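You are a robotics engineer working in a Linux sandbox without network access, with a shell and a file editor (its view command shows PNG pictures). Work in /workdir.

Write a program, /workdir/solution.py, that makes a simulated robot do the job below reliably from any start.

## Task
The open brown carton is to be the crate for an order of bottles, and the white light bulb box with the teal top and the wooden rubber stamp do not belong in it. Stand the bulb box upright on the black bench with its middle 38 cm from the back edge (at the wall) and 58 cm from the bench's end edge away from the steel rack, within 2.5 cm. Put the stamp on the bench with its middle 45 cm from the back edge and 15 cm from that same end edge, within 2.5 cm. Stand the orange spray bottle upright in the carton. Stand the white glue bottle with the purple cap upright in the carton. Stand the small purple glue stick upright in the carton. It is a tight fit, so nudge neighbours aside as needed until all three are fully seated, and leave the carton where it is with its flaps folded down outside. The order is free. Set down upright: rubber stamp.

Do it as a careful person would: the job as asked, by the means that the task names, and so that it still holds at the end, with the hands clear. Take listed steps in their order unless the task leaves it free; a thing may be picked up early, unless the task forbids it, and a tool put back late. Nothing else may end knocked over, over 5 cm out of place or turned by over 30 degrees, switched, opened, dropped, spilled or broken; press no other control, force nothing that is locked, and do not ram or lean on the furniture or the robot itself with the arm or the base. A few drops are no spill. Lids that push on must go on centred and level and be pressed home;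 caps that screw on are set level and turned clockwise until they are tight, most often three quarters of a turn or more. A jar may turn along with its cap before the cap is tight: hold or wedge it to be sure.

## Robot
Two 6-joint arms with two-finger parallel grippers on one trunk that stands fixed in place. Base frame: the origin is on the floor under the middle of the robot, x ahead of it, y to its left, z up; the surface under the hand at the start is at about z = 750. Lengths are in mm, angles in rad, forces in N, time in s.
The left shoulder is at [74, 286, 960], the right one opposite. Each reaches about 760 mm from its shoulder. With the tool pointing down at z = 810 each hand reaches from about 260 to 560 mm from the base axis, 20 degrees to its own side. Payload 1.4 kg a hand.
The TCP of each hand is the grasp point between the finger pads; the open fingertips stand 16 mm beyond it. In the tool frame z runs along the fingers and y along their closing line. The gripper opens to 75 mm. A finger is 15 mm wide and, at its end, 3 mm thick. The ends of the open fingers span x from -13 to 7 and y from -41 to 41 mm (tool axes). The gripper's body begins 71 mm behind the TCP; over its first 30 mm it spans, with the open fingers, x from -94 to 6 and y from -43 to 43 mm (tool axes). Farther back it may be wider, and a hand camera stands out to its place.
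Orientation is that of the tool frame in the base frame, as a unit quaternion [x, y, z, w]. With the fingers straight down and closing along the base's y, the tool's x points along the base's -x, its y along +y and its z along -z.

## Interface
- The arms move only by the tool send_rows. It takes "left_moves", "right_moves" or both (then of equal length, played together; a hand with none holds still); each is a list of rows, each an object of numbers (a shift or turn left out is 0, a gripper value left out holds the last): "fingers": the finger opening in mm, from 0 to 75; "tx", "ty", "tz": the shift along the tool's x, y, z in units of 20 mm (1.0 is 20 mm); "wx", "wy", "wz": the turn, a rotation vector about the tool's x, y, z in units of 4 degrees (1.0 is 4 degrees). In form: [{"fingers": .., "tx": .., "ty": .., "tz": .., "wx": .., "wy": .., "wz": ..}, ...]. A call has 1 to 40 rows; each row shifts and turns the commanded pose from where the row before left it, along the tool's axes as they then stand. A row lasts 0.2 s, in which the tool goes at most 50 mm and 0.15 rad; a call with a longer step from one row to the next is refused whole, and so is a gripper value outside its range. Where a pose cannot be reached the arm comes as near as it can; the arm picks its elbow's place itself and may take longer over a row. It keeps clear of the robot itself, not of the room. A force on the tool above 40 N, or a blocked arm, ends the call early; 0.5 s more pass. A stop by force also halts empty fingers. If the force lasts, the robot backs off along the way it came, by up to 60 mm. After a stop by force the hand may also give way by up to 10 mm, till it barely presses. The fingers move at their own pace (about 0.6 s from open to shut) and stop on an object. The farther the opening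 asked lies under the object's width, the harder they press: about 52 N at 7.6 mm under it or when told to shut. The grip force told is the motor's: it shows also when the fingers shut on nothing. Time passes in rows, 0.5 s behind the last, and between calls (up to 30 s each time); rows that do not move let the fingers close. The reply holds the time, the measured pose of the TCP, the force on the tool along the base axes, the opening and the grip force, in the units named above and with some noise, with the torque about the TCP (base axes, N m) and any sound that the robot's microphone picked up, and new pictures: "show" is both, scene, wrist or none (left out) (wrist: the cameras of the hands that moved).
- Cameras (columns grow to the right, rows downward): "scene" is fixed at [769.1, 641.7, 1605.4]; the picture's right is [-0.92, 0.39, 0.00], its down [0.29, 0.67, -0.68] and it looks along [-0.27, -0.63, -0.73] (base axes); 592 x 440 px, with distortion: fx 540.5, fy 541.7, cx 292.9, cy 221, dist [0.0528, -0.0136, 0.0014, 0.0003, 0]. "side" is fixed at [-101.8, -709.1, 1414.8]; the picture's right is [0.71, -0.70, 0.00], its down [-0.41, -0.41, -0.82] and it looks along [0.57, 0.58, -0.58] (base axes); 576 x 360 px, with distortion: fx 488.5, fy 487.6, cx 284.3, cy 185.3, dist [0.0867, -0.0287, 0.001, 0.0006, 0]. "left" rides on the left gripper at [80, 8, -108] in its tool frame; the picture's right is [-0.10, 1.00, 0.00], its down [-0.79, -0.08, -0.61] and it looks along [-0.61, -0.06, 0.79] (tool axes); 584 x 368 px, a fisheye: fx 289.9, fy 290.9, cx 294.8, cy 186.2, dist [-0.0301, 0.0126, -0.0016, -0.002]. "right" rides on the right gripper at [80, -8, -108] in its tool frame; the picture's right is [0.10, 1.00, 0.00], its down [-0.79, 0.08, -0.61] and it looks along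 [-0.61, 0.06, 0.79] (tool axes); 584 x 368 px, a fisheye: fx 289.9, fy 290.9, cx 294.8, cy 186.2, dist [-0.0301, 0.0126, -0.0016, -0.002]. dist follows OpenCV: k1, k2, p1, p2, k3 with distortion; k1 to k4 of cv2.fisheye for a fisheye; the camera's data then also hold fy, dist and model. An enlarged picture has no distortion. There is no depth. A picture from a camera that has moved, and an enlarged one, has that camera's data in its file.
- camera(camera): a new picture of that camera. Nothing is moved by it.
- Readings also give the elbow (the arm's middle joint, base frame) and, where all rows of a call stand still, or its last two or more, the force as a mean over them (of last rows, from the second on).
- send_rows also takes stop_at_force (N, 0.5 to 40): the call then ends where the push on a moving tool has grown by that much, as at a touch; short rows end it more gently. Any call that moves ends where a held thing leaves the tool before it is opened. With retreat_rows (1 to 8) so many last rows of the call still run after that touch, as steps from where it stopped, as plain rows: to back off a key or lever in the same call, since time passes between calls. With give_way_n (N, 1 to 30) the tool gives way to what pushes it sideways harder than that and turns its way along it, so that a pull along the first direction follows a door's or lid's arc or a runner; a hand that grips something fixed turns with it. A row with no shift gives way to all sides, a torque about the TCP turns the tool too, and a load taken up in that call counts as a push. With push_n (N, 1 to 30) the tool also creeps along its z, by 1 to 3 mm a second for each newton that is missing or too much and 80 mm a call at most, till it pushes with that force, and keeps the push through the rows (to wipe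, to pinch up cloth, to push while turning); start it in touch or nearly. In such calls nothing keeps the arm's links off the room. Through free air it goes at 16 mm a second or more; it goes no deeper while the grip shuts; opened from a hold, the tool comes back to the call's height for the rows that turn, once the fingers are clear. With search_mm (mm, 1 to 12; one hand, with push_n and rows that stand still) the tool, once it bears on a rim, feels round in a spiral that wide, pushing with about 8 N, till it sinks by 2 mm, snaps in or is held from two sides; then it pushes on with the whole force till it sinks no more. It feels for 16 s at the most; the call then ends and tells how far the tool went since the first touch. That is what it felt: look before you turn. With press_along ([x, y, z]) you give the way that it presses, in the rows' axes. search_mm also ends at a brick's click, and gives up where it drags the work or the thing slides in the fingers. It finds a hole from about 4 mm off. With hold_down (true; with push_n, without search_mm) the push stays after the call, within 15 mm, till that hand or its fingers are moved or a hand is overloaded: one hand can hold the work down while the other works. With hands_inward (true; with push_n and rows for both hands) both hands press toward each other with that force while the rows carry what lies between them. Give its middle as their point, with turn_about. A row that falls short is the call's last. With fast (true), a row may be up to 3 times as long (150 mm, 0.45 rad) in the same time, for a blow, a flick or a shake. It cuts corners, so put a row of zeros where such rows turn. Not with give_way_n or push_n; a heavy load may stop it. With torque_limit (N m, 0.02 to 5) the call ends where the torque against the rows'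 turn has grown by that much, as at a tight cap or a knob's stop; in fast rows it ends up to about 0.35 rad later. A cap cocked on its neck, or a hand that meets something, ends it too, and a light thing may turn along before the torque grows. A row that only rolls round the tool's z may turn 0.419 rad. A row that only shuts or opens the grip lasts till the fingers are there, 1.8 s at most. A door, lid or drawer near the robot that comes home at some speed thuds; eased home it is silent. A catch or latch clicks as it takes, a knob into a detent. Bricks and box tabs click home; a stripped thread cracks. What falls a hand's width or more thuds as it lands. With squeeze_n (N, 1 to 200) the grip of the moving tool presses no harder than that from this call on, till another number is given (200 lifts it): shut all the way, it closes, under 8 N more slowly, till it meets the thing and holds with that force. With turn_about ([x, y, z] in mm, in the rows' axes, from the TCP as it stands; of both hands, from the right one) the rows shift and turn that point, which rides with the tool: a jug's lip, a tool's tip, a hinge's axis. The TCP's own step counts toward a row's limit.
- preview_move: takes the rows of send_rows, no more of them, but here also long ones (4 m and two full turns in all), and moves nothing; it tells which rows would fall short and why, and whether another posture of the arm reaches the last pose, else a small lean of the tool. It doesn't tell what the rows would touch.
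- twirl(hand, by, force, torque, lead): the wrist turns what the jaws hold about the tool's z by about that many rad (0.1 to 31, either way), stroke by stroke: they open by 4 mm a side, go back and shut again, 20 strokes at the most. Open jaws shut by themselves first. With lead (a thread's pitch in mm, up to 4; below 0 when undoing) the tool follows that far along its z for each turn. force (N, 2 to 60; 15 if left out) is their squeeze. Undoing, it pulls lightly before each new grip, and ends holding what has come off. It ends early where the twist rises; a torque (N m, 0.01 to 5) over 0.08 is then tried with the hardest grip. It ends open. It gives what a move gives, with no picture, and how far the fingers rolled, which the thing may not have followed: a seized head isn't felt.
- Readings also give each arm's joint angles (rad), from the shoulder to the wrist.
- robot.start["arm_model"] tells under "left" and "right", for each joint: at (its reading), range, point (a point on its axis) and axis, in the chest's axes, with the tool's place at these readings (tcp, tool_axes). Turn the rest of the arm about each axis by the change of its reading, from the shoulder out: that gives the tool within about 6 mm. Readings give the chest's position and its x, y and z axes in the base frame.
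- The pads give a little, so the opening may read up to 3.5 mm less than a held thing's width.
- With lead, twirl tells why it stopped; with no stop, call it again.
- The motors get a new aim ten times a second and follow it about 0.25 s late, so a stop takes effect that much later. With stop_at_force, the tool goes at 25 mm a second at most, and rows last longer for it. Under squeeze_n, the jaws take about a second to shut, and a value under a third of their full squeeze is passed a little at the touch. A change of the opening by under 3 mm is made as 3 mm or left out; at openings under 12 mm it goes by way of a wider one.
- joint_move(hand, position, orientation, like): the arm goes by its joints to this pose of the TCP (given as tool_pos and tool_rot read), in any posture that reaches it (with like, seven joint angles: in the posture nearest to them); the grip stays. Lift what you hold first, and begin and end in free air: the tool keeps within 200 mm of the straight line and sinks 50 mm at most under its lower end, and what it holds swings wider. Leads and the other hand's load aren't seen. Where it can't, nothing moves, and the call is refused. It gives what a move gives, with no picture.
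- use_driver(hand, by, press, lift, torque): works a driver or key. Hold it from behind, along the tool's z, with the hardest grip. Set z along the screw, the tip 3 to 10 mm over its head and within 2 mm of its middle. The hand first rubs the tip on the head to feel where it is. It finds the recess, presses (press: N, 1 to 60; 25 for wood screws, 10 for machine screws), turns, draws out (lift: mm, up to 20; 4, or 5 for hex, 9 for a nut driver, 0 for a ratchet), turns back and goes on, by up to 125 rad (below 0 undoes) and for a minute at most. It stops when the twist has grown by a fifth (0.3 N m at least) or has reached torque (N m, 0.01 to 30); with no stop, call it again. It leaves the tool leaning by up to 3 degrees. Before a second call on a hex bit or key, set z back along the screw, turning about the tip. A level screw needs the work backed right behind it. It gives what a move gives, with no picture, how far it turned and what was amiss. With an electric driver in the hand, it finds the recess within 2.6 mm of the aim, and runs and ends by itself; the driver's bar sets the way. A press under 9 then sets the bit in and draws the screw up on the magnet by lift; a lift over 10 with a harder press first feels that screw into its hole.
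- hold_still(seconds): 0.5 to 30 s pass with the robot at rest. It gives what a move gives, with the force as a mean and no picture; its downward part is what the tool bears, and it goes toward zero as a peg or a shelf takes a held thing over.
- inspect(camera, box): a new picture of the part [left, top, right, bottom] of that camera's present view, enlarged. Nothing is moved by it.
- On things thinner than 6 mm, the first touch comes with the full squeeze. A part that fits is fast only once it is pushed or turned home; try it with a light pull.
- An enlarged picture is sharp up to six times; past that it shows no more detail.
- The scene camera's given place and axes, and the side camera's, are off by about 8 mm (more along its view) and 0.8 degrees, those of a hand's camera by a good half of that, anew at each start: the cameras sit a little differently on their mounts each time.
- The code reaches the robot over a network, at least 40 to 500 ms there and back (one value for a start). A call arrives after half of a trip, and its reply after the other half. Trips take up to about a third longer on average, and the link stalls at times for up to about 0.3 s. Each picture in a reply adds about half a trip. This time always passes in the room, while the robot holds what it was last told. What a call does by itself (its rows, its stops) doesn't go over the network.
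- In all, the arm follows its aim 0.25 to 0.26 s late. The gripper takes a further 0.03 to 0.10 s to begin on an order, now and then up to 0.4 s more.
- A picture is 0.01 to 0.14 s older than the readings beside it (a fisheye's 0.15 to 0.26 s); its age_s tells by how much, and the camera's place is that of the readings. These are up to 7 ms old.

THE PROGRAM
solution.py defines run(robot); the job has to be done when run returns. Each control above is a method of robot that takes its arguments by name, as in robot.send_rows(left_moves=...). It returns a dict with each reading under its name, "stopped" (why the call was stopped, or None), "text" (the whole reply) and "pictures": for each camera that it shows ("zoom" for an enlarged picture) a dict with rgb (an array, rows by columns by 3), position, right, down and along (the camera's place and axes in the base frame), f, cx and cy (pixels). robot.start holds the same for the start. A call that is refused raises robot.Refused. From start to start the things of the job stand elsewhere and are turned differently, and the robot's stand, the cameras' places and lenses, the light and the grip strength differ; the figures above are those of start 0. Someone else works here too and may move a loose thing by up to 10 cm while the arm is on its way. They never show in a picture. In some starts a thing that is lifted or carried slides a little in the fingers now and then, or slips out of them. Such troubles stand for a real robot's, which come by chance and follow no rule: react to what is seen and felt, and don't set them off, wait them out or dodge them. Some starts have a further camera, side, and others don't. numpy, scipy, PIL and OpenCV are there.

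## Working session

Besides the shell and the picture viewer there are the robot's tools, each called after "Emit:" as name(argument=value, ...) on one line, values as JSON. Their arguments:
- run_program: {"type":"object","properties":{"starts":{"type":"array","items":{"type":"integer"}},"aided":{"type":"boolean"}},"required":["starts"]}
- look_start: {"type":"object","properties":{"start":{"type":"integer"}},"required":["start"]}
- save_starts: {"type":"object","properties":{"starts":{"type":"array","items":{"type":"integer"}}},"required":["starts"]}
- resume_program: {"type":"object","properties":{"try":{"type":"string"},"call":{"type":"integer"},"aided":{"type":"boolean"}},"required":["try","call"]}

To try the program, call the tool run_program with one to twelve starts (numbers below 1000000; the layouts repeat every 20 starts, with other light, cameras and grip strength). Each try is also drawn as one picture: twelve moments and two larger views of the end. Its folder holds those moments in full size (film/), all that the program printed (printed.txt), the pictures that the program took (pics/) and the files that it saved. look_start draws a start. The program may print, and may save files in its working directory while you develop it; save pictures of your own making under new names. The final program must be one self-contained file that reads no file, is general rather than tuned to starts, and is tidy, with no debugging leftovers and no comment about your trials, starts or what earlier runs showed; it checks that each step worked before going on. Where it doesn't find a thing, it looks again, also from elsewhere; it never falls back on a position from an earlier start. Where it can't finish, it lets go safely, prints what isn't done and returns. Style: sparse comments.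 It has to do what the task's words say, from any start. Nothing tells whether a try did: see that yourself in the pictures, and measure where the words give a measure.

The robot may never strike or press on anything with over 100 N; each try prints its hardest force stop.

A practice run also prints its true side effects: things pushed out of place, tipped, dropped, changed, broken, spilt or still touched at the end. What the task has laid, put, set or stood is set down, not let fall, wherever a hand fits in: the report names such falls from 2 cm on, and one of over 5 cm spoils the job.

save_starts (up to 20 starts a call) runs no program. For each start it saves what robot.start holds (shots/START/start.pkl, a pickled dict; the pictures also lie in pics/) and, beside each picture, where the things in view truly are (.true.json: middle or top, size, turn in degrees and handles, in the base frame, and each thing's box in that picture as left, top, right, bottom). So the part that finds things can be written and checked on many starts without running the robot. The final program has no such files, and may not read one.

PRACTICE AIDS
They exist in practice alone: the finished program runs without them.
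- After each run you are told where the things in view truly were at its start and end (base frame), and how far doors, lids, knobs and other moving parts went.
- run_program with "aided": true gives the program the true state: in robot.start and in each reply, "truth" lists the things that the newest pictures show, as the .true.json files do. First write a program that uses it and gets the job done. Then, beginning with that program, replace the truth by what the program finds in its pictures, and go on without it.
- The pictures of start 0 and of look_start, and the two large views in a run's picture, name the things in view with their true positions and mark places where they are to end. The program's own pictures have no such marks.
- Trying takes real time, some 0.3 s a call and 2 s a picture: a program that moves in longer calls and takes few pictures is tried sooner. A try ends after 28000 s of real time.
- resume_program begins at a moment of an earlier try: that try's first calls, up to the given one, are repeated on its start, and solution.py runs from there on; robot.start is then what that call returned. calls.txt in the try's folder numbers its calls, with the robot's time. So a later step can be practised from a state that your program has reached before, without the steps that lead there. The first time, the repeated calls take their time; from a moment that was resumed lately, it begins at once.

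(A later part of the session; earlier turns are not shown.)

```bash
cd /workdir && sed -n 420,500p parts/7_job.py; cat parts/6_arm.py; cat dev/debug.py
```

```text
    def let_go(self):
        hold, arm = self.hold, self.arms[self.hold.hand]
        self.hold, arm.weight, arm.balance = None, 0.0, np.zeros(3)
        self.world.rest(hold.name)
        self.missing.add(hold.name)
        if arm.opening > EMPTY:
            wide = opening_for(hold.width, LEAVE_SPARE)
            arm.relax()
            arm.set_fingers(*np.minimum([arm.opening + 4, arm.opening + 9, wide], wide))
            self.back_out(hold.hand)
        self.look([hold.hand], at=hold.name)

    def leave(self):
        for _ in range(3):
            if self.lower(self.choose_stop()):
                return self.let_go()
            self.lift_clear()
        raise Trouble(f"the {THINGS[self.hold.name].label} did not go down")

    def clear_hands(self):
        """Sets down what is still held, and takes the hands to their posts."""
        if self.hold and self.arms[self.hold.hand].opening < EMPTY:
            self.let_go()
        elif self.hold:
            self.hold.width = self.arms[self.hold.hand].opening + 1.5
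            self.lift_clear()
            self.leave()
        for hand in SIDES:
            self.withdraw(hand)

    def advance(self):
        """Does the next step. Tells whether there was one."""
        self.clear_hands()
        if self.world.bench is None:
            self.prepare()
        self.survey()
        plan = self.next_plan()
        if plan:
            DEBUG and print("PLAN", plan.name, plan.hand, "parks" * plan.parks, round(plan.take.cost, 1), round(plan.leave.cost, 1), "tilt", round(180 - lean(plan.grip) / DEG), plan.grip[:3, 3].round(), plan.leave.pose[:3, 3].round(), round(lean(plan.leave.pose) / DEG))
            self.take(plan)
            self.leave()
        return plan is not None

    def put_down_here(self):
        """The last resort: lowers the held thing until it meets something, and opens the hand."""
        hold, arm = self.hold, self.arms[self.hold.hand]
        for _ in range(30):
            self.glide(hold.hand, shift(z=[-8]) @ self.world.links(hold.hand, arm.aim)[-1])
            self.world.add(hold.name, self.held_pose(), HELD)
            if self.world.height(hold.name) < 3 or arm.miss()[Z] < -8:
                break
        arm.bear(0.0)
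        self.let_go()


def tried(step):
    """Runs a step and gives its result, or None after trouble of any kind."""
    try:
        return step()
    except Exception as trouble:
        DEBUG and not isinstance(trouble, Trouble) and crashed()
        print(f"Trouble: {trouble}.")


def run(robot):
    job = Job(robot)
    tried(job.raise_arms)
    for _ in range(30):
        if tried(job.advance) is False:
            break
    tried(job.clear_hands)
    if job.hold:
        tried(job.put_down_here)
        tried(job.clear_hands)
    undone = ", ".join(THINGS[name].label for name in job.undone())
    print(f"Not in place: {undone}." if undone else "All done.")
# ---------------------------------------------------------------- moving a soft arm

FRICTION = np.array([0.28, 0.55, 0.6, 0.38, 0.42, 0.36]) * DEG
EMPTY = 3.0
ROW_KEYS = ("tx", "ty", "tz", "wx", "wy", "wz")
ROW_UNITS = np.repeat([20, 4 * DEG], 3)


class Arm:
    """Steers the joint readings to their aims, allowing for friction and for the load."""

    def __init__(self, robot, hand):
        self.robot, self.hand = robot, hand
        self.joints, self.opening = read_joints(robot.start, hand), robot.start[f"{hand}_grip_width"]
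        self.aim = self.command = self.joints
        self.adrift = False
        self.bias, self.friction, self.drag = np.zeros(6), FRICTION.copy(), np.zeros(6)
        self.doubt = np.tile(np.diag([0.3 * DEG, 0.15 * DEG]) ** 2, (6, 1, 1))
        self.weight, self.balance = 0.0, np.zeros(3)

    def lead(self, joints):
        """How far the command has to lie beyond these readings."""
        tools = link_poses(self.hand, joints + 1e-4 * np.eye(7, 6))[-1]
        heights = apply(tools, self.balance[None])[:, 0, Z]
        return self.bias + self.friction * self.drag + self.weight * (heights[:6] - heights[6]) / 1e-4 / STIFFNESS

    def steps(self, commands):
        tools = link_poses(self.hand, commands)[-1]
        return between(np.eye(4), inverse(tools[:-1]) @ tools[1:])

    def send(self, rows, **options):
        try:
            reply = self.robot.send_rows(**{f"{self.hand}_moves": rows + [{}]}, **options)
        except self.robot.Refused as refusal:
            raise Trouble(f"a move was refused ({refusal})") from None
        self.joints, self.opening = read_joints(reply, self.hand), reply[f"{self.hand}_grip_width"]
        if reply["stopped"] or "out of reach" in reply["text"]:
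            DEBUG and print("   STOP", reply["stopped"], [l for l in reply["text"].splitlines() if "reach" in l], self.opening)
            self.weight *= self.opening > EMPTY
            self.drag = np.zeros(6)
            self.anchor(adrift=True)
            raise Trouble(reply["stopped"] or "a pose was out of reach")

    def anchor(self, adrift=False):
        """Reckons the command from the readings, as a stop has changed it. That is exact only in free air."""
        self.aim, self.command, self.adrift = self.joints, self.joints + self.lead(self.joints), adrift

    def go_through(self, commands):
        path = [self.command]
        for command in commands:
            for count in itertools.count(2):
                piece = np.linspace(path[-1], command, count)
                steps = self.steps(piece)
                if norm(steps[:, :3]).max() < 48 and norm(steps[:, 3:]).max() < 0.145:
                    break
            path.extend(piece[1:])
        for first in range(0, len(path) - 1, 38):
            piece = np.array(path[first:first + 39])
            self.send([dict(zip(ROW_KEYS, step)) for step in (self.steps(piece) / ROW_UNITS).tolist()])
            self.command = piece[-1]

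    def play(self, aims):
        commands, before = [], self.joints
        for aim in aims:
            self.drag = np.clip(self.drag + (aim - before) / (0.1 * DEG), -1, 1)
            commands.append(np.clip(aim + self.lead(aim), JOINT_LOW - 0.02, JOINT_HIGH))
            before = aim
        self.go_through(commands)
        self.aim = aims[-1]

    def follow(self, path, pace, learn=True):
        """Goes through these joint angles at about that many mm a row, easing in and out."""
        if joint_room(path).min() < -0.03:
            raise Trouble("a pose was out of reach")
        path = np.vstack([self.joints, path])
        run = np.append(0, np.cumsum(norm(np.diff(path, axis=0) * JOINT_SWEEP)))
        time = np.linspace(0, 1, int(1.5 * run[-1] / pace) + 3)[1:]
        self.play(np.stack([np.interp(run[-1] * time ** 2 * (3 - 2 * time), run, angles) for angles in path.T], 1))
        DEBUG and log_move(self, path, run[-1], learn)
        if learn and not self.adrift:
            self.learn(run[-1])

    def learn(self, distance):
        """A Kalman filter for each joint's bias and friction, from where it came to rest."""
        self.doubt += np.diag([(0.06 + min(distance, 400) / 1500) * DEG, 0.03 * DEG]) ** 2
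        slopes = np.stack([np.ones(6), self.drag], 1)
        spread = (self.doubt @ slopes[..., None])[..., 0]
        gain = spread / ((slopes * spread).sum(1, keepdims=True) + (0.08 * DEG) ** 2)
        self.doubt -= gain[..., None] * spread[:, None]
        bias, friction = gain.T * np.clip(self.aim - self.joints, -DEG, DEG)
        self.bias = np.clip(self.bias + bias, -2 * DEG, 2 * DEG)
        self.friction = np.clip(self.friction + friction, 0.2 * FRICTION, 2 * FRICTION)

    def miss(self):
        """From where the thing in the hand, or the empty tool, is to where it should be."""
        tools = link_poses(self.hand, np.array([self.joints, self.aim]))[-1]
        return np.diff(apply(tools, self.balance[None])[:, 0], axis=0)[0]

    def settle(self, within):
        for _ in range(4):
            if norm(self.miss() * [1, 1, 0.6]) > within:
                self.follow(self.aim, 20)

    def bear(self, weight):
        """Takes up a load, or lets the bench have it, without moving."""
        commands, old = [], self.weight
        for self.weight in np.linspace(old, weight, int(abs(weight - old)) + 2)[1:]:
            commands.append(self.aim + self.lead(self.aim))
        self.go_through(commands)

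    def relax(self):
        """Stops pressing on anything, so that the hand stays put when it opens."""
        self.aim, self.drag = self.joints, np.zeros(6)
        self.go_through([self.aim + self.lead(self.aim)])

    def set_fingers(self, *openings, **options):
        self.send([{"fingers": float(opening)} for opening in openings] + [{}], **options)



# ======== practice harness (measures only; the program never reads the truth) ========
import pickle, time, traceback, os
np.set_printoptions(precision=2, suppress=True, linewidth=170)
_NAMES = {'order carton': 'carton', 'light bulb box': 'box', 'rubber stamp': 'stamp', 'glue stick': 'stick',
          'glue bottle': 'glue', 'small spray bottle': 'spray'}
_S = dict(truth={}, n=0, t=0.0, calls=0, pics=0, log=[], raw={})
_SAVE, _BUDGET, _NOSIDE = True, 560, 0
_out, _print = open('log.txt', 'w'), print


def print(*a, **k):
    _print(*a, file=_out, flush=True)
    if isinstance(a[0], str) and a[0].startswith(('All done', 'Not in', 'calls', 'Trouble', 'Traceback')):
        _print(str(a[0])[-110:], *a[1:])


def _true_poses(T):
    out = {}
    for t in T:
        n = _NAMES.get(t['name'])
        if not n or 'centre' not in t:
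            continue
        _S['raw'][n] = t
        P = shift(t['centre'][0], t['centre'][1], t['foot_top_z'][0]) @ turn(Z, t['yaw'] * DEG + (np.pi / 2 if n == 'carton' else 0))
        out[n] = P @ shift(8.3) if n == 'spray' else P
    return out


class _Proxy:
    def __init__(self, robot):
        self._r, self.start, self.Refused = robot, robot.start, robot.Refused
        if 'scene' not in (robot.start.get('pictures') or {}) or 'right' not in robot.start['pictures']:
            self.start = dict(robot.hold_still(seconds=0.5), pictures={})
            for c in ('scene', 'right', 'left', 'side'):
                try:
                    self.start['pictures'][c] = robot.camera(camera=c)['pictures'][c]
                except robot.Refused:
                    pass
        _S['truth'].update(_true_poses(robot.start.get('truth', [])))
        _S['first'] = dict(_S['raw'])
        if _NOSIDE and int(robot.start['pictures']['scene']['f'] * 10) % _NOSIDE == 0:
            self.start = dict(robot.start, pictures={k: v for k, v in robot.start['pictures'].items() if k != 'side'})
        print('   NOTE cameras', list(self.start['pictures']))

    def __getattr__(self, key):
        f = getattr(self._r, key)

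        def call(**kw):
            if _S['pics'] > _BUDGET:
                raise RuntimeError('picture budget')
            r = f(**kw)
            _S['calls'] += 1
            _S['pics'] += len(r.get('pictures') or {})
            _S['t'] = r.get('t', _S['t'])
            _S['truth'].update(_true_poses(r.get('truth') or []))
            if 'sound' in r['text'].lower() or 'heard' in r['text'].lower():
                print('   SOUND', [l for l in r['text'].splitlines() if 'sound' in l.lower() or 'heard' in l.lower()])
            return r
        return call


def _draw(w, v):
    im = np.clip(v.image, 0, 255).astype(np.uint8).copy()
    B = w.scenery(v, v.pose if v.pose is not None else w.eye(v))
    for i, n in enumerate(w.things):
        l = v.outline(B, i)
        if not len(l):
            continue
        noise = np.hypot(.5, .5 * v.focal[0] / l.depth)
        o, e = v.edges(l, 2 * noise)
        for p, a, b, s in zip(l.pixels, o, e, noise):
            c = (0, 255, 0) if b > .5 and abs(a) < 2.5 * s else (255, 0, 0) if b <= .5 else (255, 255, 0)
            cv2.circle(im, tuple(int(round(x)) for x in p * 16), 14, c, -1, cv2.LINE_AA, 4)
    return im


def _errors(job, names):
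    T, W = _S['truth'], job.world.things
    if 'carton' not in T or 'carton' not in W:
        return ''
    off = (W['carton'] - T['carton'])[:3, 3] * [1, 1, 0]
    out = [f"carton@{T['carton'][:2, 3].round(1)} {heading(T['carton']) / DEG:.1f} off {off[:2].round(1)}"]
    for n in names:
        if n in T and n in W and n != 'carton':
            c = apply(W[n], np.array([[-8.3 * (n == 'spray'), 0, SOLIDS[n].centre[2]]]))[0]
            d = c - _S['raw'][n]['centre'] - off
            per = THINGS[n].period
            yaw = 0 if per == 1 else ((heading(W[n]) - heading(T[n])) / DEG + per / 2) % per - per / 2
            out.append(f"{n} {d.round(1)} y{yaw:.0f} l{lean(W[n]) / DEG:.1f}/{_S['raw'][n].get('tilt', '')}")
    return ' | '.join(out)


_look = Job.look


def _look_dbg(self, hands=SIDES, at=None):
    before, hold = self.world.copy(), self.hold and dict(vars(self.hold), plan=None)
    views = _look(self, hands, at)
    _S['n'] += 1
    print(f"   #{_S['n']} call {_S['calls']} t={_S['t']:.0f}", _errors(self, [at] if at else list(self.world.things)))
    if _SAVE:
        ims = [_draw(self.world, v) for v in views[:4]]
        ims = [cv2.resize(i, None, fx=330 / i.shape[0], fy=330 / i.shape[0], interpolation=cv2.INTER_AREA) for i in ims]
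        cv2.imwrite(f"look{_S['n']:03d}.jpg", np.hstack(ims)[..., ::-1], [cv2.IMWRITE_JPEG_QUALITY, 90])
        _S['log'].append(dict(n=_S['n'], state=before.state, cov=before.covariance, after=self.world.state, truth=dict(_S['raw']),
                              hold=hold, bench=self.world.bench, at=at, first=_S['first'],
                              views=[_pack(v) for v in views]))
    return views


def _pack(v):
    d = dict(vars(v))
    d['image'] = cv2.imencode('.png', np.clip(v.image, 0, 255).astype(np.uint8))[1]
    return d


_find_bench = World.find_bench


def _find_bench_dbg(self, views):
    b = _find_bench(self, views)
    _S['log'].append(dict(n=0, state=self.state, cov=self.covariance, truth=dict(_S['raw']), views=[_pack(v) for v in views]))
    return b


World.find_bench = _find_bench_dbg
Job.look = _look_dbg
_run = run


def run(robot):
    t0 = time.process_time()
    try:
        _run(_Proxy(robot))
    except Exception:
        print(traceback.format_exc())
    if _SAVE:
        pickle.dump(_S['log'], open('log.pkl', 'wb'))
    print(f"calls {_S['calls']} pics {_S['pics']} t {_S['t']:.0f} cpu {time.process_time() - t0:.0f}")


def log_move(arm, path, distance, learn):
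    _S.setdefault('moves', []).append(dict(hand=arm.hand, call=_S['calls'], start=path[0], aim=arm.aim, command=arm.command, joints=arm.joints,
                                           drag=arm.drag, bias=arm.bias, friction=arm.friction, weight=arm.weight, distance=distance, learn=learn))
    pickle.dump(_S['moves'], open('moves.pkl', 'wb'))


# ---- dev-only drills: tip a thing over by hand, or make the belief wrong
_DRILL = False
_lift_clear, _survey = Job.lift_clear, Job.survey


def _drills(job):
    if 'drills' not in _S:
        rng = np.random.default_rng(int(job.robot.start['pictures']['scene']['f'] * 100))
        _S['rng'] = rng
        names = list(rng.permutation(['stamp', 'stick', 'glue', 'spray', 'box']))
        _S['drills'] = dict(tip=names[:2], move=names[2:4]) if _DRILL else dict(tip=[], move=[])
        print('   NOTE drills', _S['drills'])
    return _S['drills']


def _lift_clear_dbg(self):
    _lift_clear(self)
    hold = self.hold
    if hold.name not in _drills(self)['tip']:
        return
    _S['drills']['tip'].remove(hold.name)
    w, rng, arm = self.world, _S['rng'], self.arms[hold.hand]
    pl = self.planner(hold.hand, hold.name)
    home = hold.plan.leave.pose if hold.name in GOALS else hold.plan.take.pose
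    for k in range(400):
        a = rng.uniform(0, 6.3)
        P = nudge(shift(*rng.normal(0, 5 + k / 4, 2), 0) @ home, [0, 0, 0, np.cos(a) * .75, np.sin(a) * .75, 0])
        P = shift(z=BENCH_Z + 25 - bottom_of(hold.name, P)) @ P
        J = w.joints(hold.hand, P @ hold.grip)
        if joint_room(J) > .15 and P[0, 3] > w.bench[0, 3] - 670 - (hold.name not in GOALS) * 80 and joint_room(w.joints(hold.hand, P @ hold.grip @ shift(z=-60))) > .05 and pl.transit_gap(J[None], 60, hold.grip)[0] > 18:
            break
    else:
        return print('   NOTE no drill pose')
    self.travel(hold.hand, J)
    print('   NOTE tipping', hold.name, P[:3, 3].round())
    try:
        arm.set_fingers(75, 75, 75, 75, 75)
    except Trouble:
        pass
    arm.bear(0.0)
    up = w.joints(hold.hand, nudge(self.tool(hold.hand), np.array([[*(-self.tool(hold.hand)[:3, 2] * d + [0, 0, d * .3]), 0, 0, 0] for d in (25, 50, 75)])))
    arm.follow(up[joint_room(up) > 0], 14)
    arm.set_fingers(0, 0, 0, 0, 0, 0)
    w.add(hold.name, shift(*P[:2, 3], BENCH_Z + 30), HELD)
    raise Trouble('drill: dropped')


def _survey_dbg(self):
    _survey(self)
    w = self.world
    todo = [n for n in self.undone() if n not in self.missing]
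    if todo and todo[0] in _drills(self)['move'] and not w.packed(todo[0]) and not any(w.packed(n) for n in GOALS):
        n, rng = todo[0], _S['rng']
        _S['drills']['move'].remove(n)
        for k in range(100):
            a, r = rng.uniform(0, 6.3), rng.uniform(30, 100)
            P = shift(r * np.cos(a), r * np.sin(a)) @ w.state[n] @ turn(Z, rng.uniform(-.6, .6))
            if gap_to(self.planner('left', n).things + [(CARTON_FILLED, w.state['carton'])], SOLIDS[n], P[None], 8)[0] > 30:
                w.state[n] = P
                return print('   NOTE belief moved', n, round(r))


Job.lift_clear, Job.survey = _lift_clear_dbg, _survey_dbg


def crashed():
    print(traceback.format_exc())
    if _S['pics'] > _BUDGET:
        raise RuntimeError('picture budget')
```

```bash
cd /workdir && cat parts/5_planning.py
```

```text
# ---------------------------------------------------------------- planning

RANDOM = np.random.default_rng(0)
ANY_WAY = np.arange(0, 360, 15)
OPEN = 75.0
LEAVE_SPARE = 7.5
TRANSIT_GAP = 24.0
HOPELESS = 20.0
JOINT_SWEEP = np.array([500, 500, 400, 280, 220, 130])


def grips_at(height, width, azimuths, tilts, cost=0.0, ahead=0.0, back=0.0, rolls=(0,)):
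    azimuth, tilt, roll = combinations(*[np.array(angles) * DEG for angles in (azimuths, tilts, rolls)])
    poses = turn(Z, azimuth) @ shift(ahead, 0, height) @ pointing(0.0, tilt) @ turn(Z, roll) @ shift(z=-back)
    return poses, np.full(len(poses), width), cost + 0.5 * np.minimum((tilt - 0.4) ** 2, 2) + abs(roll)


ACROSS, ENDWAYS, SLANTS = (0, 180), (90, 270), [*range(-160, -10, 10), *range(20, 161, 10)]
GRIPS = {
    "box": [grips_at(height, 60.4, ANY_WAY[::6], range(-70, 91, 5), cost + abs(ahead) / 40, ahead)
            for height, cost in ((88, 0), (98, 0.4), (103, 1.2)) for ahead in range(-12, 13, 6)],
    "stamp": [grips_at(KNOB_Z, 2 * KNOB_RADIUS, ANY_WAY, [*range(-10, 66, 5), -50, -60, 75, 90], cost, back=back)
              for back, cost in ((0, 0), (4, 0.3), (8, 1.4))],
    "stick": [grips_at(height, 25, ANY_WAY, range(-72, 89, 8), cost, back=back)
              for height, back, cost in ((76, 0, 0), (86, 0, 0.3), (84, 10, 1.5))],
    "glue": [grips_at(141, 29.2, ANY_WAY, range(-80, 89, 8), back=3),
             grips_at(75, 66.4, ENDWAYS, range(-80, 91, 10), 1.0, back=4)],
    "spray": [grips_at(209, 23.2, ACROSS, range(-20, 81, 5)),
              grips_at(147, 27, ANY_WAY, (-85, -75, -65, 65, 75, 85), 3.0)],
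}
FALLEN_GRIPS = {
    "box": [grips_at(height, 60.4, range(skew, 360 + skew, 90), SLANTS, abs(skew) / 8, back=8)
            for height in (20, 55, 88) for skew in (-12, 0, 12)],
    "stamp": [grips_at(KNOB_Z, 2 * KNOB_RADIUS, ANY_WAY, SLANTS, back=8, rolls=(-30, 0, 30)),
              grips_at(10, 60.6, ENDWAYS, SLANTS, back=8)],
    "stick": [grips_at(height, 25, ANY_WAY, SLANTS, (back - 8) / 4, back=back)
              for height in (20, 50, 80) for back in (8, 12)],
    "glue": [grips_at(141, 29.2, ANY_WAY, SLANTS, back=5),
             *[grips_at(height, 66.4, ENDWAYS, SLANTS, 1.0, back=6) for height in (30, 75)]],
    "spray": [grips_at(147, 27, ANY_WAY, SLANTS, 3.0)],
}


def grips_for(name, pose):
    """Poses of the tool in the thing's frame, the thing's width there, and how little each is liked."""
    kinds = GRIPS[name] if lean(pose) < 45 * DEG else GRIPS[name] + FALLEN_GRIPS[name]
    grips, widths, liking = map(np.concatenate, zip(*kinds))
    downward = (pose @ grips)[:, Z, Z] < 0.1
    return grips[downward], widths[downward], liking[downward]


def opening_for(width, spare):
    return np.minimum(width + 2 * spare, OPEN)


def tightness(gap):
    return np.exp((6 - np.maximum(gap, -20)) / 2.5)


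def strain(joints):
    room = joint_room(joints)
    awkward = 0.1 * (joints[..., 0] ** 2 + (joints[..., 4] - np.pi / 2) ** 2)
    return np.where(room > 0.05, np.exp((0.08 - room) / 0.06) + awkward, np.inf)


def gap_to(bodies, solid, poses, spacing):
    """The least distance of a solid from the bodies, for each of its poses."""
    flat = poses.reshape(-1, 4, 4)
    gap, skin = np.full(len(flat), FAR), solid.skin(spacing).astype(np.float32)
    radius = norm(solid.high - solid.low) / 2
    for other, place in bodies:
        local = (inverse(place) @ flat).astype(np.float32)
        centre = apply(local, solid.centre[None])[:, 0]
        away = norm(np.maximum(0, np.maximum(other.low - centre, centre - other.high)))
        near = np.nonzero(away < radius + FAR)[0]
        for first in range(0, len(near), 300):
            some = near[first:first + 300]
            gap[some] = np.minimum(gap[some], other.distance(apply(local[some], skin)).min(-1))
    return gap.reshape(poses.shape[:-2])


def hand_gap(bodies, tools, opening):
    fingers = [gap_to(bodies, finger, tools @ shift(y=side * opening / 2), 5) for side, finger in FINGERS.items()]
    return np.min([*fingers, gap_to(bodies, PALM, tools, 10) - 1, gap_to(bodies, HAND_CAMERA, tools, 8) - 2], 0)


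def slab_to(height):
    return Solid(Part(PLAIN, block((-500, 2000), (-2000, 2000), (0, height)))), np.eye(4)


def sample(costs, count):
    """Indices of cheap entries, picked loosely so that they differ."""
    order = np.argsort(costs + 0.5 * RANDOM.exponential(size=len(costs)))[:count]
    return order[costs[order] < 2 * HOPELESS]


def along(way, start, end):
    """The steps of a way between two distances from its beginning, which it may pass."""
    way = np.vstack([-way[1] * [1, 1, 1, 0, 0, 0], way])
    run = norm(way[:, :3]) * np.sign(np.arange(len(way)) - 0.5)
    return np.stack([np.interp(np.linspace(start, end, 12), run, column) for column in way.T], 1)


def length_of(way):
    return norm(way[-1, :3])


@dataclass
class Stop:
    """Where a thing is taken or left, and the ways out from there: without it, and with it."""
    cost: float
    pose: np.ndarray
    opening: float
    bare: np.ndarray
    laden: np.ndarray


@dataclass
class Plan:
    cost: float
    name: str
    hand: str
    grip: np.ndarray
    width: float
    take: Stop
    leave: Stop
    parks: bool = False


class Planner:
    """Grips, ways and routes for one arm, and for the thing it is to move."""

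    def __init__(self, world, hand, fixtures, name=None):
        self.world, self.hand, self.name = world, hand, name
        self.things = [(SOLIDS[other], pose) for other, pose in world.things.items() if other != name]
        fallen = name in world.state and lean(world.state[name]) > 45 * DEG
        self.spare = LEAVE_SPARE if fallen or name == "stamp" else 13.0
        self.bench = slab_to(BENCH_Z + (-4 if fallen else 3))
        self.bodies = self.things + fixtures + [self.bench]
        self.carton = [(CARTON_FILLED, world.state["carton"])] if "carton" in world.state else []
        self.unknown = []

    def arm_gap(self, joints, opening, bodies=None):
        _, fore, wrist, tools = self.world.links(self.hand, joints)
        bodies = self.bodies if bodies is None else bodies
        return np.min([hand_gap(bodies, tools, opening), gap_to(bodies, FOREARM_BODY, fore, 25) - 10,
                       gap_to(bodies, WRIST_BODY, wrist, 25) - 10], 0)

    def lifts(self, poses, height, swing, count):
        """Steps up from each pose that let the thing's top lean toward the arm at the end."""
        outward = unit((poses[..., :3, 3] - arm_base(self.hand)) * [1, 1, 0])
        part = np.linspace(0, 1, count)[:, None]
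        spin = np.cross(outward, [0, 0, 1])[..., None, :] * swing * DEG * part ** 2
        return np.concatenate([np.broadcast_to(part * [0, 0, height], spin.shape), spin], -1)

    def reach_cost(self, poses, grips):
        """A first rating, by the joints alone, of holding the thing at a pose and above it."""
        height = np.where(self.world.in_carton(poses[..., :3, 3]), CARTON_RIM + 15, 45)
        raised = shift(z=height) @ nudge(poses, self.lifts(poses, 0, 12, 2)[..., 1, :])
        strains = sum(strain(self.world.joints(self.hand, pose @ grips)) for pose in (poses, raised))
        return strains + self.sag_cost(poses, grips)

    def sag_cost(self, poses, grips):
        """A load held far out from the wrist and the shoulder bends the arm too much."""
        thing = THINGS[self.name]
        load = apply(poses, np.array([[0, 0, thing.balance_z]]))[..., 0, :2]
        wrist = apply(poses @ grips, -WRIST_TO_TCP[None])[..., 0, :2]
        sag = thing.weight * (norm(load - wrist) ** 2 / STIFFNESS[-1]
                              + 1.4 * norm(load - arm_base(self.hand)[:2]) ** 2 / STIFFNESS[0])
        return (sag / 42) ** 6

    def bare_way(self, tool, opening, own=()):
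        """The best way out for the open hand, and its cost."""
        back, part = -tool[:3, Z], np.array([0, 0.1, 0.22, 0.36, 0.55, 0.75, 1])[:, None]
        ways = np.array([part * [*unit(way) * length, 0, 0, 0] for length in (65, 110)
                         for way in (back, back + [0, 0, 1], back + [0, 0, 9])])
        tools = nudge(tool, ways)
        joints = self.world.joints(self.hand, tools)
        gaps, own_gaps = self.arm_gap(joints, opening), hand_gap(own, tools, opening)
        costs = (strain(joints).max(1) + 0.7 * tightness(gaps.min(1)) + tightness(gaps).mean(1)
                 + tightness(own_gaps.min(1)) + tightness(np.minimum(gaps, own_gaps)[:, -1] - 12)
                 + 0.002 * norm(ways[:, -1]))
        return ways[costs.argmin()], costs.min()

    def laden_way(self, pose, grip, width):
        """The best way out with the thing in the hand, and its cost."""
        ways = np.array([self.lifts(pose, height, swing, 9) for height, swing in
                         ((50, 0), (55, 12), (145, 0), (147, 6), (150, 12), (155, 22))])
        poses, solid = nudge(pose, ways), SOLIDS[self.name]
        joints = self.world.joints(self.hand, poses @ grip)
        gaps, own_gaps = self.arm_gap(joints, width), gap_to(self.things, solid, shift(z=10) @ poses, 6)
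        own_gaps = np.where(own_gaps > own_gaps[:, :1] - 1, np.maximum(own_gaps, 10), own_gaps)
        end_gaps = np.minimum(gaps[:, -1], gap_to(self.things + self.carton, solid, poses[:, -1], 6))
        costs = (strain(joints).max(1) + 0.5 * tightness(gaps.min(1)) + tightness(own_gaps.min(1))
                 + tightness(end_gaps - 12) + self.sag_cost(poses, grip).max(1)
                 + 150 * norm(ways[:, -1, 3:]) / ways[:, -1, Z] + 0.001 * ways[:, -1, Z])
        return ways[costs.argmin()], costs.min()

    def stop(self, pose, grip, width, spare, cost=0.0):
        opening = opening_for(width, spare)
        bare, bare_cost = self.bare_way(pose @ grip, opening, [(SOLIDS[self.name], pose)])
        laden, laden_cost = self.laden_way(pose, grip, width)
        return Stop(cost + bare_cost + laden_cost, pose, opening, bare, laden)

    def grip_costs(self):
        """A first rating of each grip on the thing as it lies."""
        pose = self.world.state[self.name]
        grips, widths, liking = grips_for(self.name, pose)
        costs, openings = liking + self.reach_cost(pose, grips), opening_for(widths, self.spare)
        able = np.isfinite(costs)
        costs[able] += tightness(self.arm_gap(self.world.joints(self.hand, pose @ grips[able]), openings[able]))
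        costs[able] += tightness(hand_gap([(SOLIDS[self.name], np.eye(4))], grips[able], openings[able]))
        return costs

    def likely_pairs(self, grips, widths, grip_costs, targets, target_costs, count):
        """Promising pairs of a grip and a target, with a first rating."""
        grip, target = combinations(np.nonzero(grip_costs < HOPELESS)[0], np.nonzero(target_costs < HOPELESS)[0])
        keep = sample((grip_costs[grip] + target_costs[target]) / 8, 12000)
        grip, target = grip[keep], target[keep]
        costs = grip_costs[grip] + target_costs[target] + self.reach_cost(targets[target], grips[grip])
        keep = sample(costs / 3, 600)
        grip, target = grip[keep], target[keep]
        joints = self.world.joints(self.hand, targets[target] @ grips[grip])
        costs = costs[keep] + tightness(self.arm_gap(joints, opening_for(widths[grip], LEAVE_SPARE)))
        keep = sample(costs, count)
        return grip[keep], target[keep], costs[keep]

    def transfers(self, targets, target_costs):
        """Worked-out plans; more are drawn while they turn out much worse than first rated."""
        pose, takes, plans = self.world.state[self.name], {}, []
        (grips, widths, liking), grip_costs = grips_for(self.name, pose), self.grip_costs()
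        for _ in range(4):
            *pairs, ratings = self.likely_pairs(grips, widths, grip_costs, targets, target_costs, 14)
            for grip, target in zip(*pairs):
                if grip not in takes:
                    takes[grip] = self.stop(pose, grips[grip], widths[grip], self.spare, liking[grip])
                    grip_costs[grip] = takes[grip].cost
                if grip_costs[grip] < 3 * HOPELESS:
                    leave = self.stop(targets[target], grips[grip], widths[grip], LEAVE_SPARE, target_costs[target])
                    plans.append(Plan(takes[grip].cost + leave.cost, self.name, self.hand, grips[grip],
                                      widths[grip], takes[grip], leave))
            if not len(ratings) or any(plan.cost < ratings.min() + 4 for plan in plans):
                break
        return plans

    def leaves(self, grip, width, targets, target_costs):
        for target in self.likely_pairs(grip[None], np.array([width]), np.zeros(1), targets, target_costs, 16)[1]:
            yield self.stop(targets[target], grip, width, LEAVE_SPARE, target_costs[target])

    def onward_costs(self, poses, targets, target_costs):
        """A first rating of moving the thing between each of these poses and the best of the targets."""
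        grips, widths, liking = grips_for(self.name, poses[0])
        liking = liking + tightness(hand_gap([self.bench], poses[0] @ grips, widths))
        grip, _, costs = self.likely_pairs(grips, widths, liking, targets, target_costs, 40)
        return (self.reach_cost(poses[:, None], grips[grip]) + costs).min(1, initial=np.inf)

    def transit_gap(self, joints, opening, grip):
        gap = self.arm_gap(joints, opening)
        if grip is None:
            return gap
        poses = self.world.links(self.hand, joints)[-1] @ inverse(grip)
        return np.minimum(gap, gap_to(self.bodies + self.carton, SOLIDS[self.name], poses, 10))

    def transit_gaps(self, joints, opening, grip=None):
        """The room from what is known, and from the space where something unknown may be."""
        return np.stack([self.transit_gap(joints, opening, grip), self.arm_gap(joints, opening, self.unknown)], -1)

    def leeway(self, poses, grip, width):
        """The least room that the arm and the held thing have at these poses."""
        joints = self.world.joints(self.hand, poses @ grip)
        if joint_room(joints).min() < 0:
            return -FAR
        own_gaps = gap_to(self.things, SOLIDS[self.name], shift(z=10) @ poses, 6)
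        return min(self.arm_gap(joints, width).min(), own_gaps.min())

    def route(self, start, goal, opening, grip=None):
        """Joint angles to pass through on a clear way, or None."""
        ends = np.array([start, goal])
        end_gaps = self.transit_gaps(ends, opening, grip)
        end_places = link_poses(self.hand, ends)[-1][:, :3, 3]

        def sag(joints):
            tools = link_poses(self.hand, joints)[-1]
            return np.zeros(len(joints)) if grip is None else self.sag_cost(tools @ inverse(grip), grip)

        def clear(a, b):
            joints = np.linspace(a, b, int(norm((b - a) * JOINT_SWEEP) / 15) + 2)
            away = norm(link_poses(self.hand, joints)[-1][:, None, :3, 3] - end_places)
            needed = np.minimum((end_gaps - 3 + away[..., None] * [0.12, 0.5]).min(1), TRANSIT_GAP)
            return (self.transit_gaps(joints, opening, grip) >= needed).all()

        if clear(start, goal):
            return ends
        for scatter, most_sag in ((0.2, 1), (0.3, 1.5), (0.4, 3)):
            detours = RANDOM.normal([0, -0.6, -0.3, 0.4, 0, 0], [1, 0.7, 0.7, 0.8, 0.6, 0.8], (400, 6))
            stops = start + RANDOM.uniform(-0.1, 1.1, (400, 1)) * (goal - start) + scatter * detours
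            stops = stops[(joint_room(stops) > 0.1) & (sag(stops) < most_sag * max(sag(ends).max(), 0.7))]
            nodes = np.vstack([ends, stops[self.transit_gaps(stops, opening, grip).min(1) > TRANSIT_GAP + 3]])
            lengths, passed = norm((nodes[:, None] - nodes) * JOINT_SWEEP) + 60, set()
            for _ in range(120):
                before = dijkstra(lengths, indices=1, return_predecessors=True)[1]
                if before[0] < 0:
                    break
                path = [0]
                while path[-1] != 1:
                    path.append(before[path[-1]])
                for a, b in zip(path, path[1:]):
                    if (a, b) not in passed and not clear(nodes[a], nodes[b]):
                        lengths[a, b] = lengths[b, a] = np.inf
                        break
                    passed.add((a, b))
                else:
                    return nodes[path]
        return None

    def viewpoints(self, point):
        """Joint angles at which the hand's camera has this point in plain view."""
        offset = point - arm_base(self.hand)
        azimuth, tilt, roll, distance = RANDOM.uniform([-0.8, 0, -1.2, 230], [0.8, 1.1, 1.2, 620], (2500, 4)).T
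        tools = pointing(np.arctan2(offset[Y], offset[X]) + azimuth, tilt) @ turn(Z, roll)
        sight = self.world.state[self.hand][:3, 3] + distance[:, None] * [-0.35, 0, 0.94]
        tools[:, :3, 3] = point - apply(tools, sight[:, None])[:, 0]
        joints = self.world.joints(self.hand, tools)
        joints = joints[(joint_room(joints) > 0.12) & (tools[:, X, 3] > 200)]
        return joints[self.transit_gaps(joints, OPEN).min(1) > TRANSIT_GAP + 3]


def ease_of_taking(world, name):
    """The cost of the best grip with either hand."""
    return min(Planner(world, hand, [], name).grip_costs().min() for hand in SIDES)


def footprints(name, poses):
    """How far the part of a thing that is inside the carton extends in each direction."""
    corners = SOLIDS[name].corners
    return (apply(poses, corners[corners[:, Z] < CARTON_RIM])[..., :2] @ ring(0, 1)[:, :2].T).max(-2)


def crowding(these, those):
    return tightness((-these[:, None] - np.roll(those, 12, -1)).max(-1) - 1).astype(np.float32)


def carton_slots(world, name, leaving=()):
    """Upright poses in the carton, with their footprints and how tight they are."""
    carton, yaws = world.state["carton"], ANY_WAY[:1] if name == "stick" else ANY_WAY[:12]
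    u, v, yaw = combinations(np.arange(-68, 69, 4), np.arange(-32, 33, 4), yaws * DEG)
    poses = shift(u, v, CARTON_FLOOR) @ turn(Z, yaw)
    extents = footprints(name, poses)
    costs = tightness(np.tile(CARTON_INSIDE, 2) - extents[:, ::6]).sum(1)
    for other, pose in world.things.items():
        if other not in (name, "carton", *leaving) and world.packed(other):
            costs += crowding(extents, footprints(other, inverse(carton) @ pose[None]))[:, 0]
    keep = sample(costs, 450 if name == "stick" else 250)
    return carton @ poses[keep], extents[keep], costs[keep]


def turned(poses, costs, yaws):
    """Each pose at each of these further turns about its upright axis."""
    return (poses[:, None] @ turn(Z, yaws * DEG)).reshape(-1, 4, 4), np.repeat(costs, len(yaws))


def packing_targets(world, name, later):
    """Poses in the carton, rated also by the room they leave for the bottles that come later."""
    poses, extents, costs = carton_slots(world, name)
    ahead, before = np.zeros((len(poses), 1), np.float32), None
    for other in later:
        slots, other_extents, other_costs = carton_slots(world, other, (name, *later))
        if not len(slots):
            continue
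        both, source = turned(slots, other_costs, ANY_WAY[::12])[0], world.state[other][None]
        reach = np.min([Planner(world, hand, [], other).onward_costs(both, source, np.zeros(1)) for hand in SIDES], 0)
        other_costs = other_costs + np.minimum(reach.reshape(-1, 2).min(1), 4)
        mutual = 0 if before is None else crowding(before, other_extents)
        ahead = (ahead[..., None] + mutual).min(1, initial=np.inf) + crowding(extents, other_extents) + other_costs
        ahead, before = ahead.astype(np.float32), other_extents
    ahead = ahead.min(1, initial=1e6)
    return turned(poses, costs + ahead - ahead.min(initial=1e6), ANY_WAY if name == "stick" else ANY_WAY[::12])


def parking_targets(world, name, clutter, upright):
    """Poses on bare bench, away from its front edge, from the other things and from the goals."""
    bench, (depth, aside) = world.bench, combinations(np.arange(90, 500, 30), np.arange(80, 950, 30))
    spots = bench @ shift(depth - BENCH_DEPTH, -aside)
    others = [(SOLIDS[other], pose) for other, pose in world.things.items() if other != name]
    goals = [(SOLIDS[other], bench @ goal) for other, goal in GOALS.items() if other != name]
    gaps = gap_to(others + goals + clutter + [(RACK, bench)], ELBOW_ROOM, spots, 15)
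    free, pose = gaps > (0 if upright else 35), world.state[name]
    costs = (FAR - gaps) / 40 + norm(spots[:, :3, 3] - pose[:3, 3]) / 600 + np.maximum(150 - depth, 0) / 100
    poses, costs = turned(spots[free], costs[free], ANY_WAY[::2])
    return poses if upright else poses @ max(lying(name), key=lambda side: side[Z, :3] @ pose[Z, :3]), costs
```

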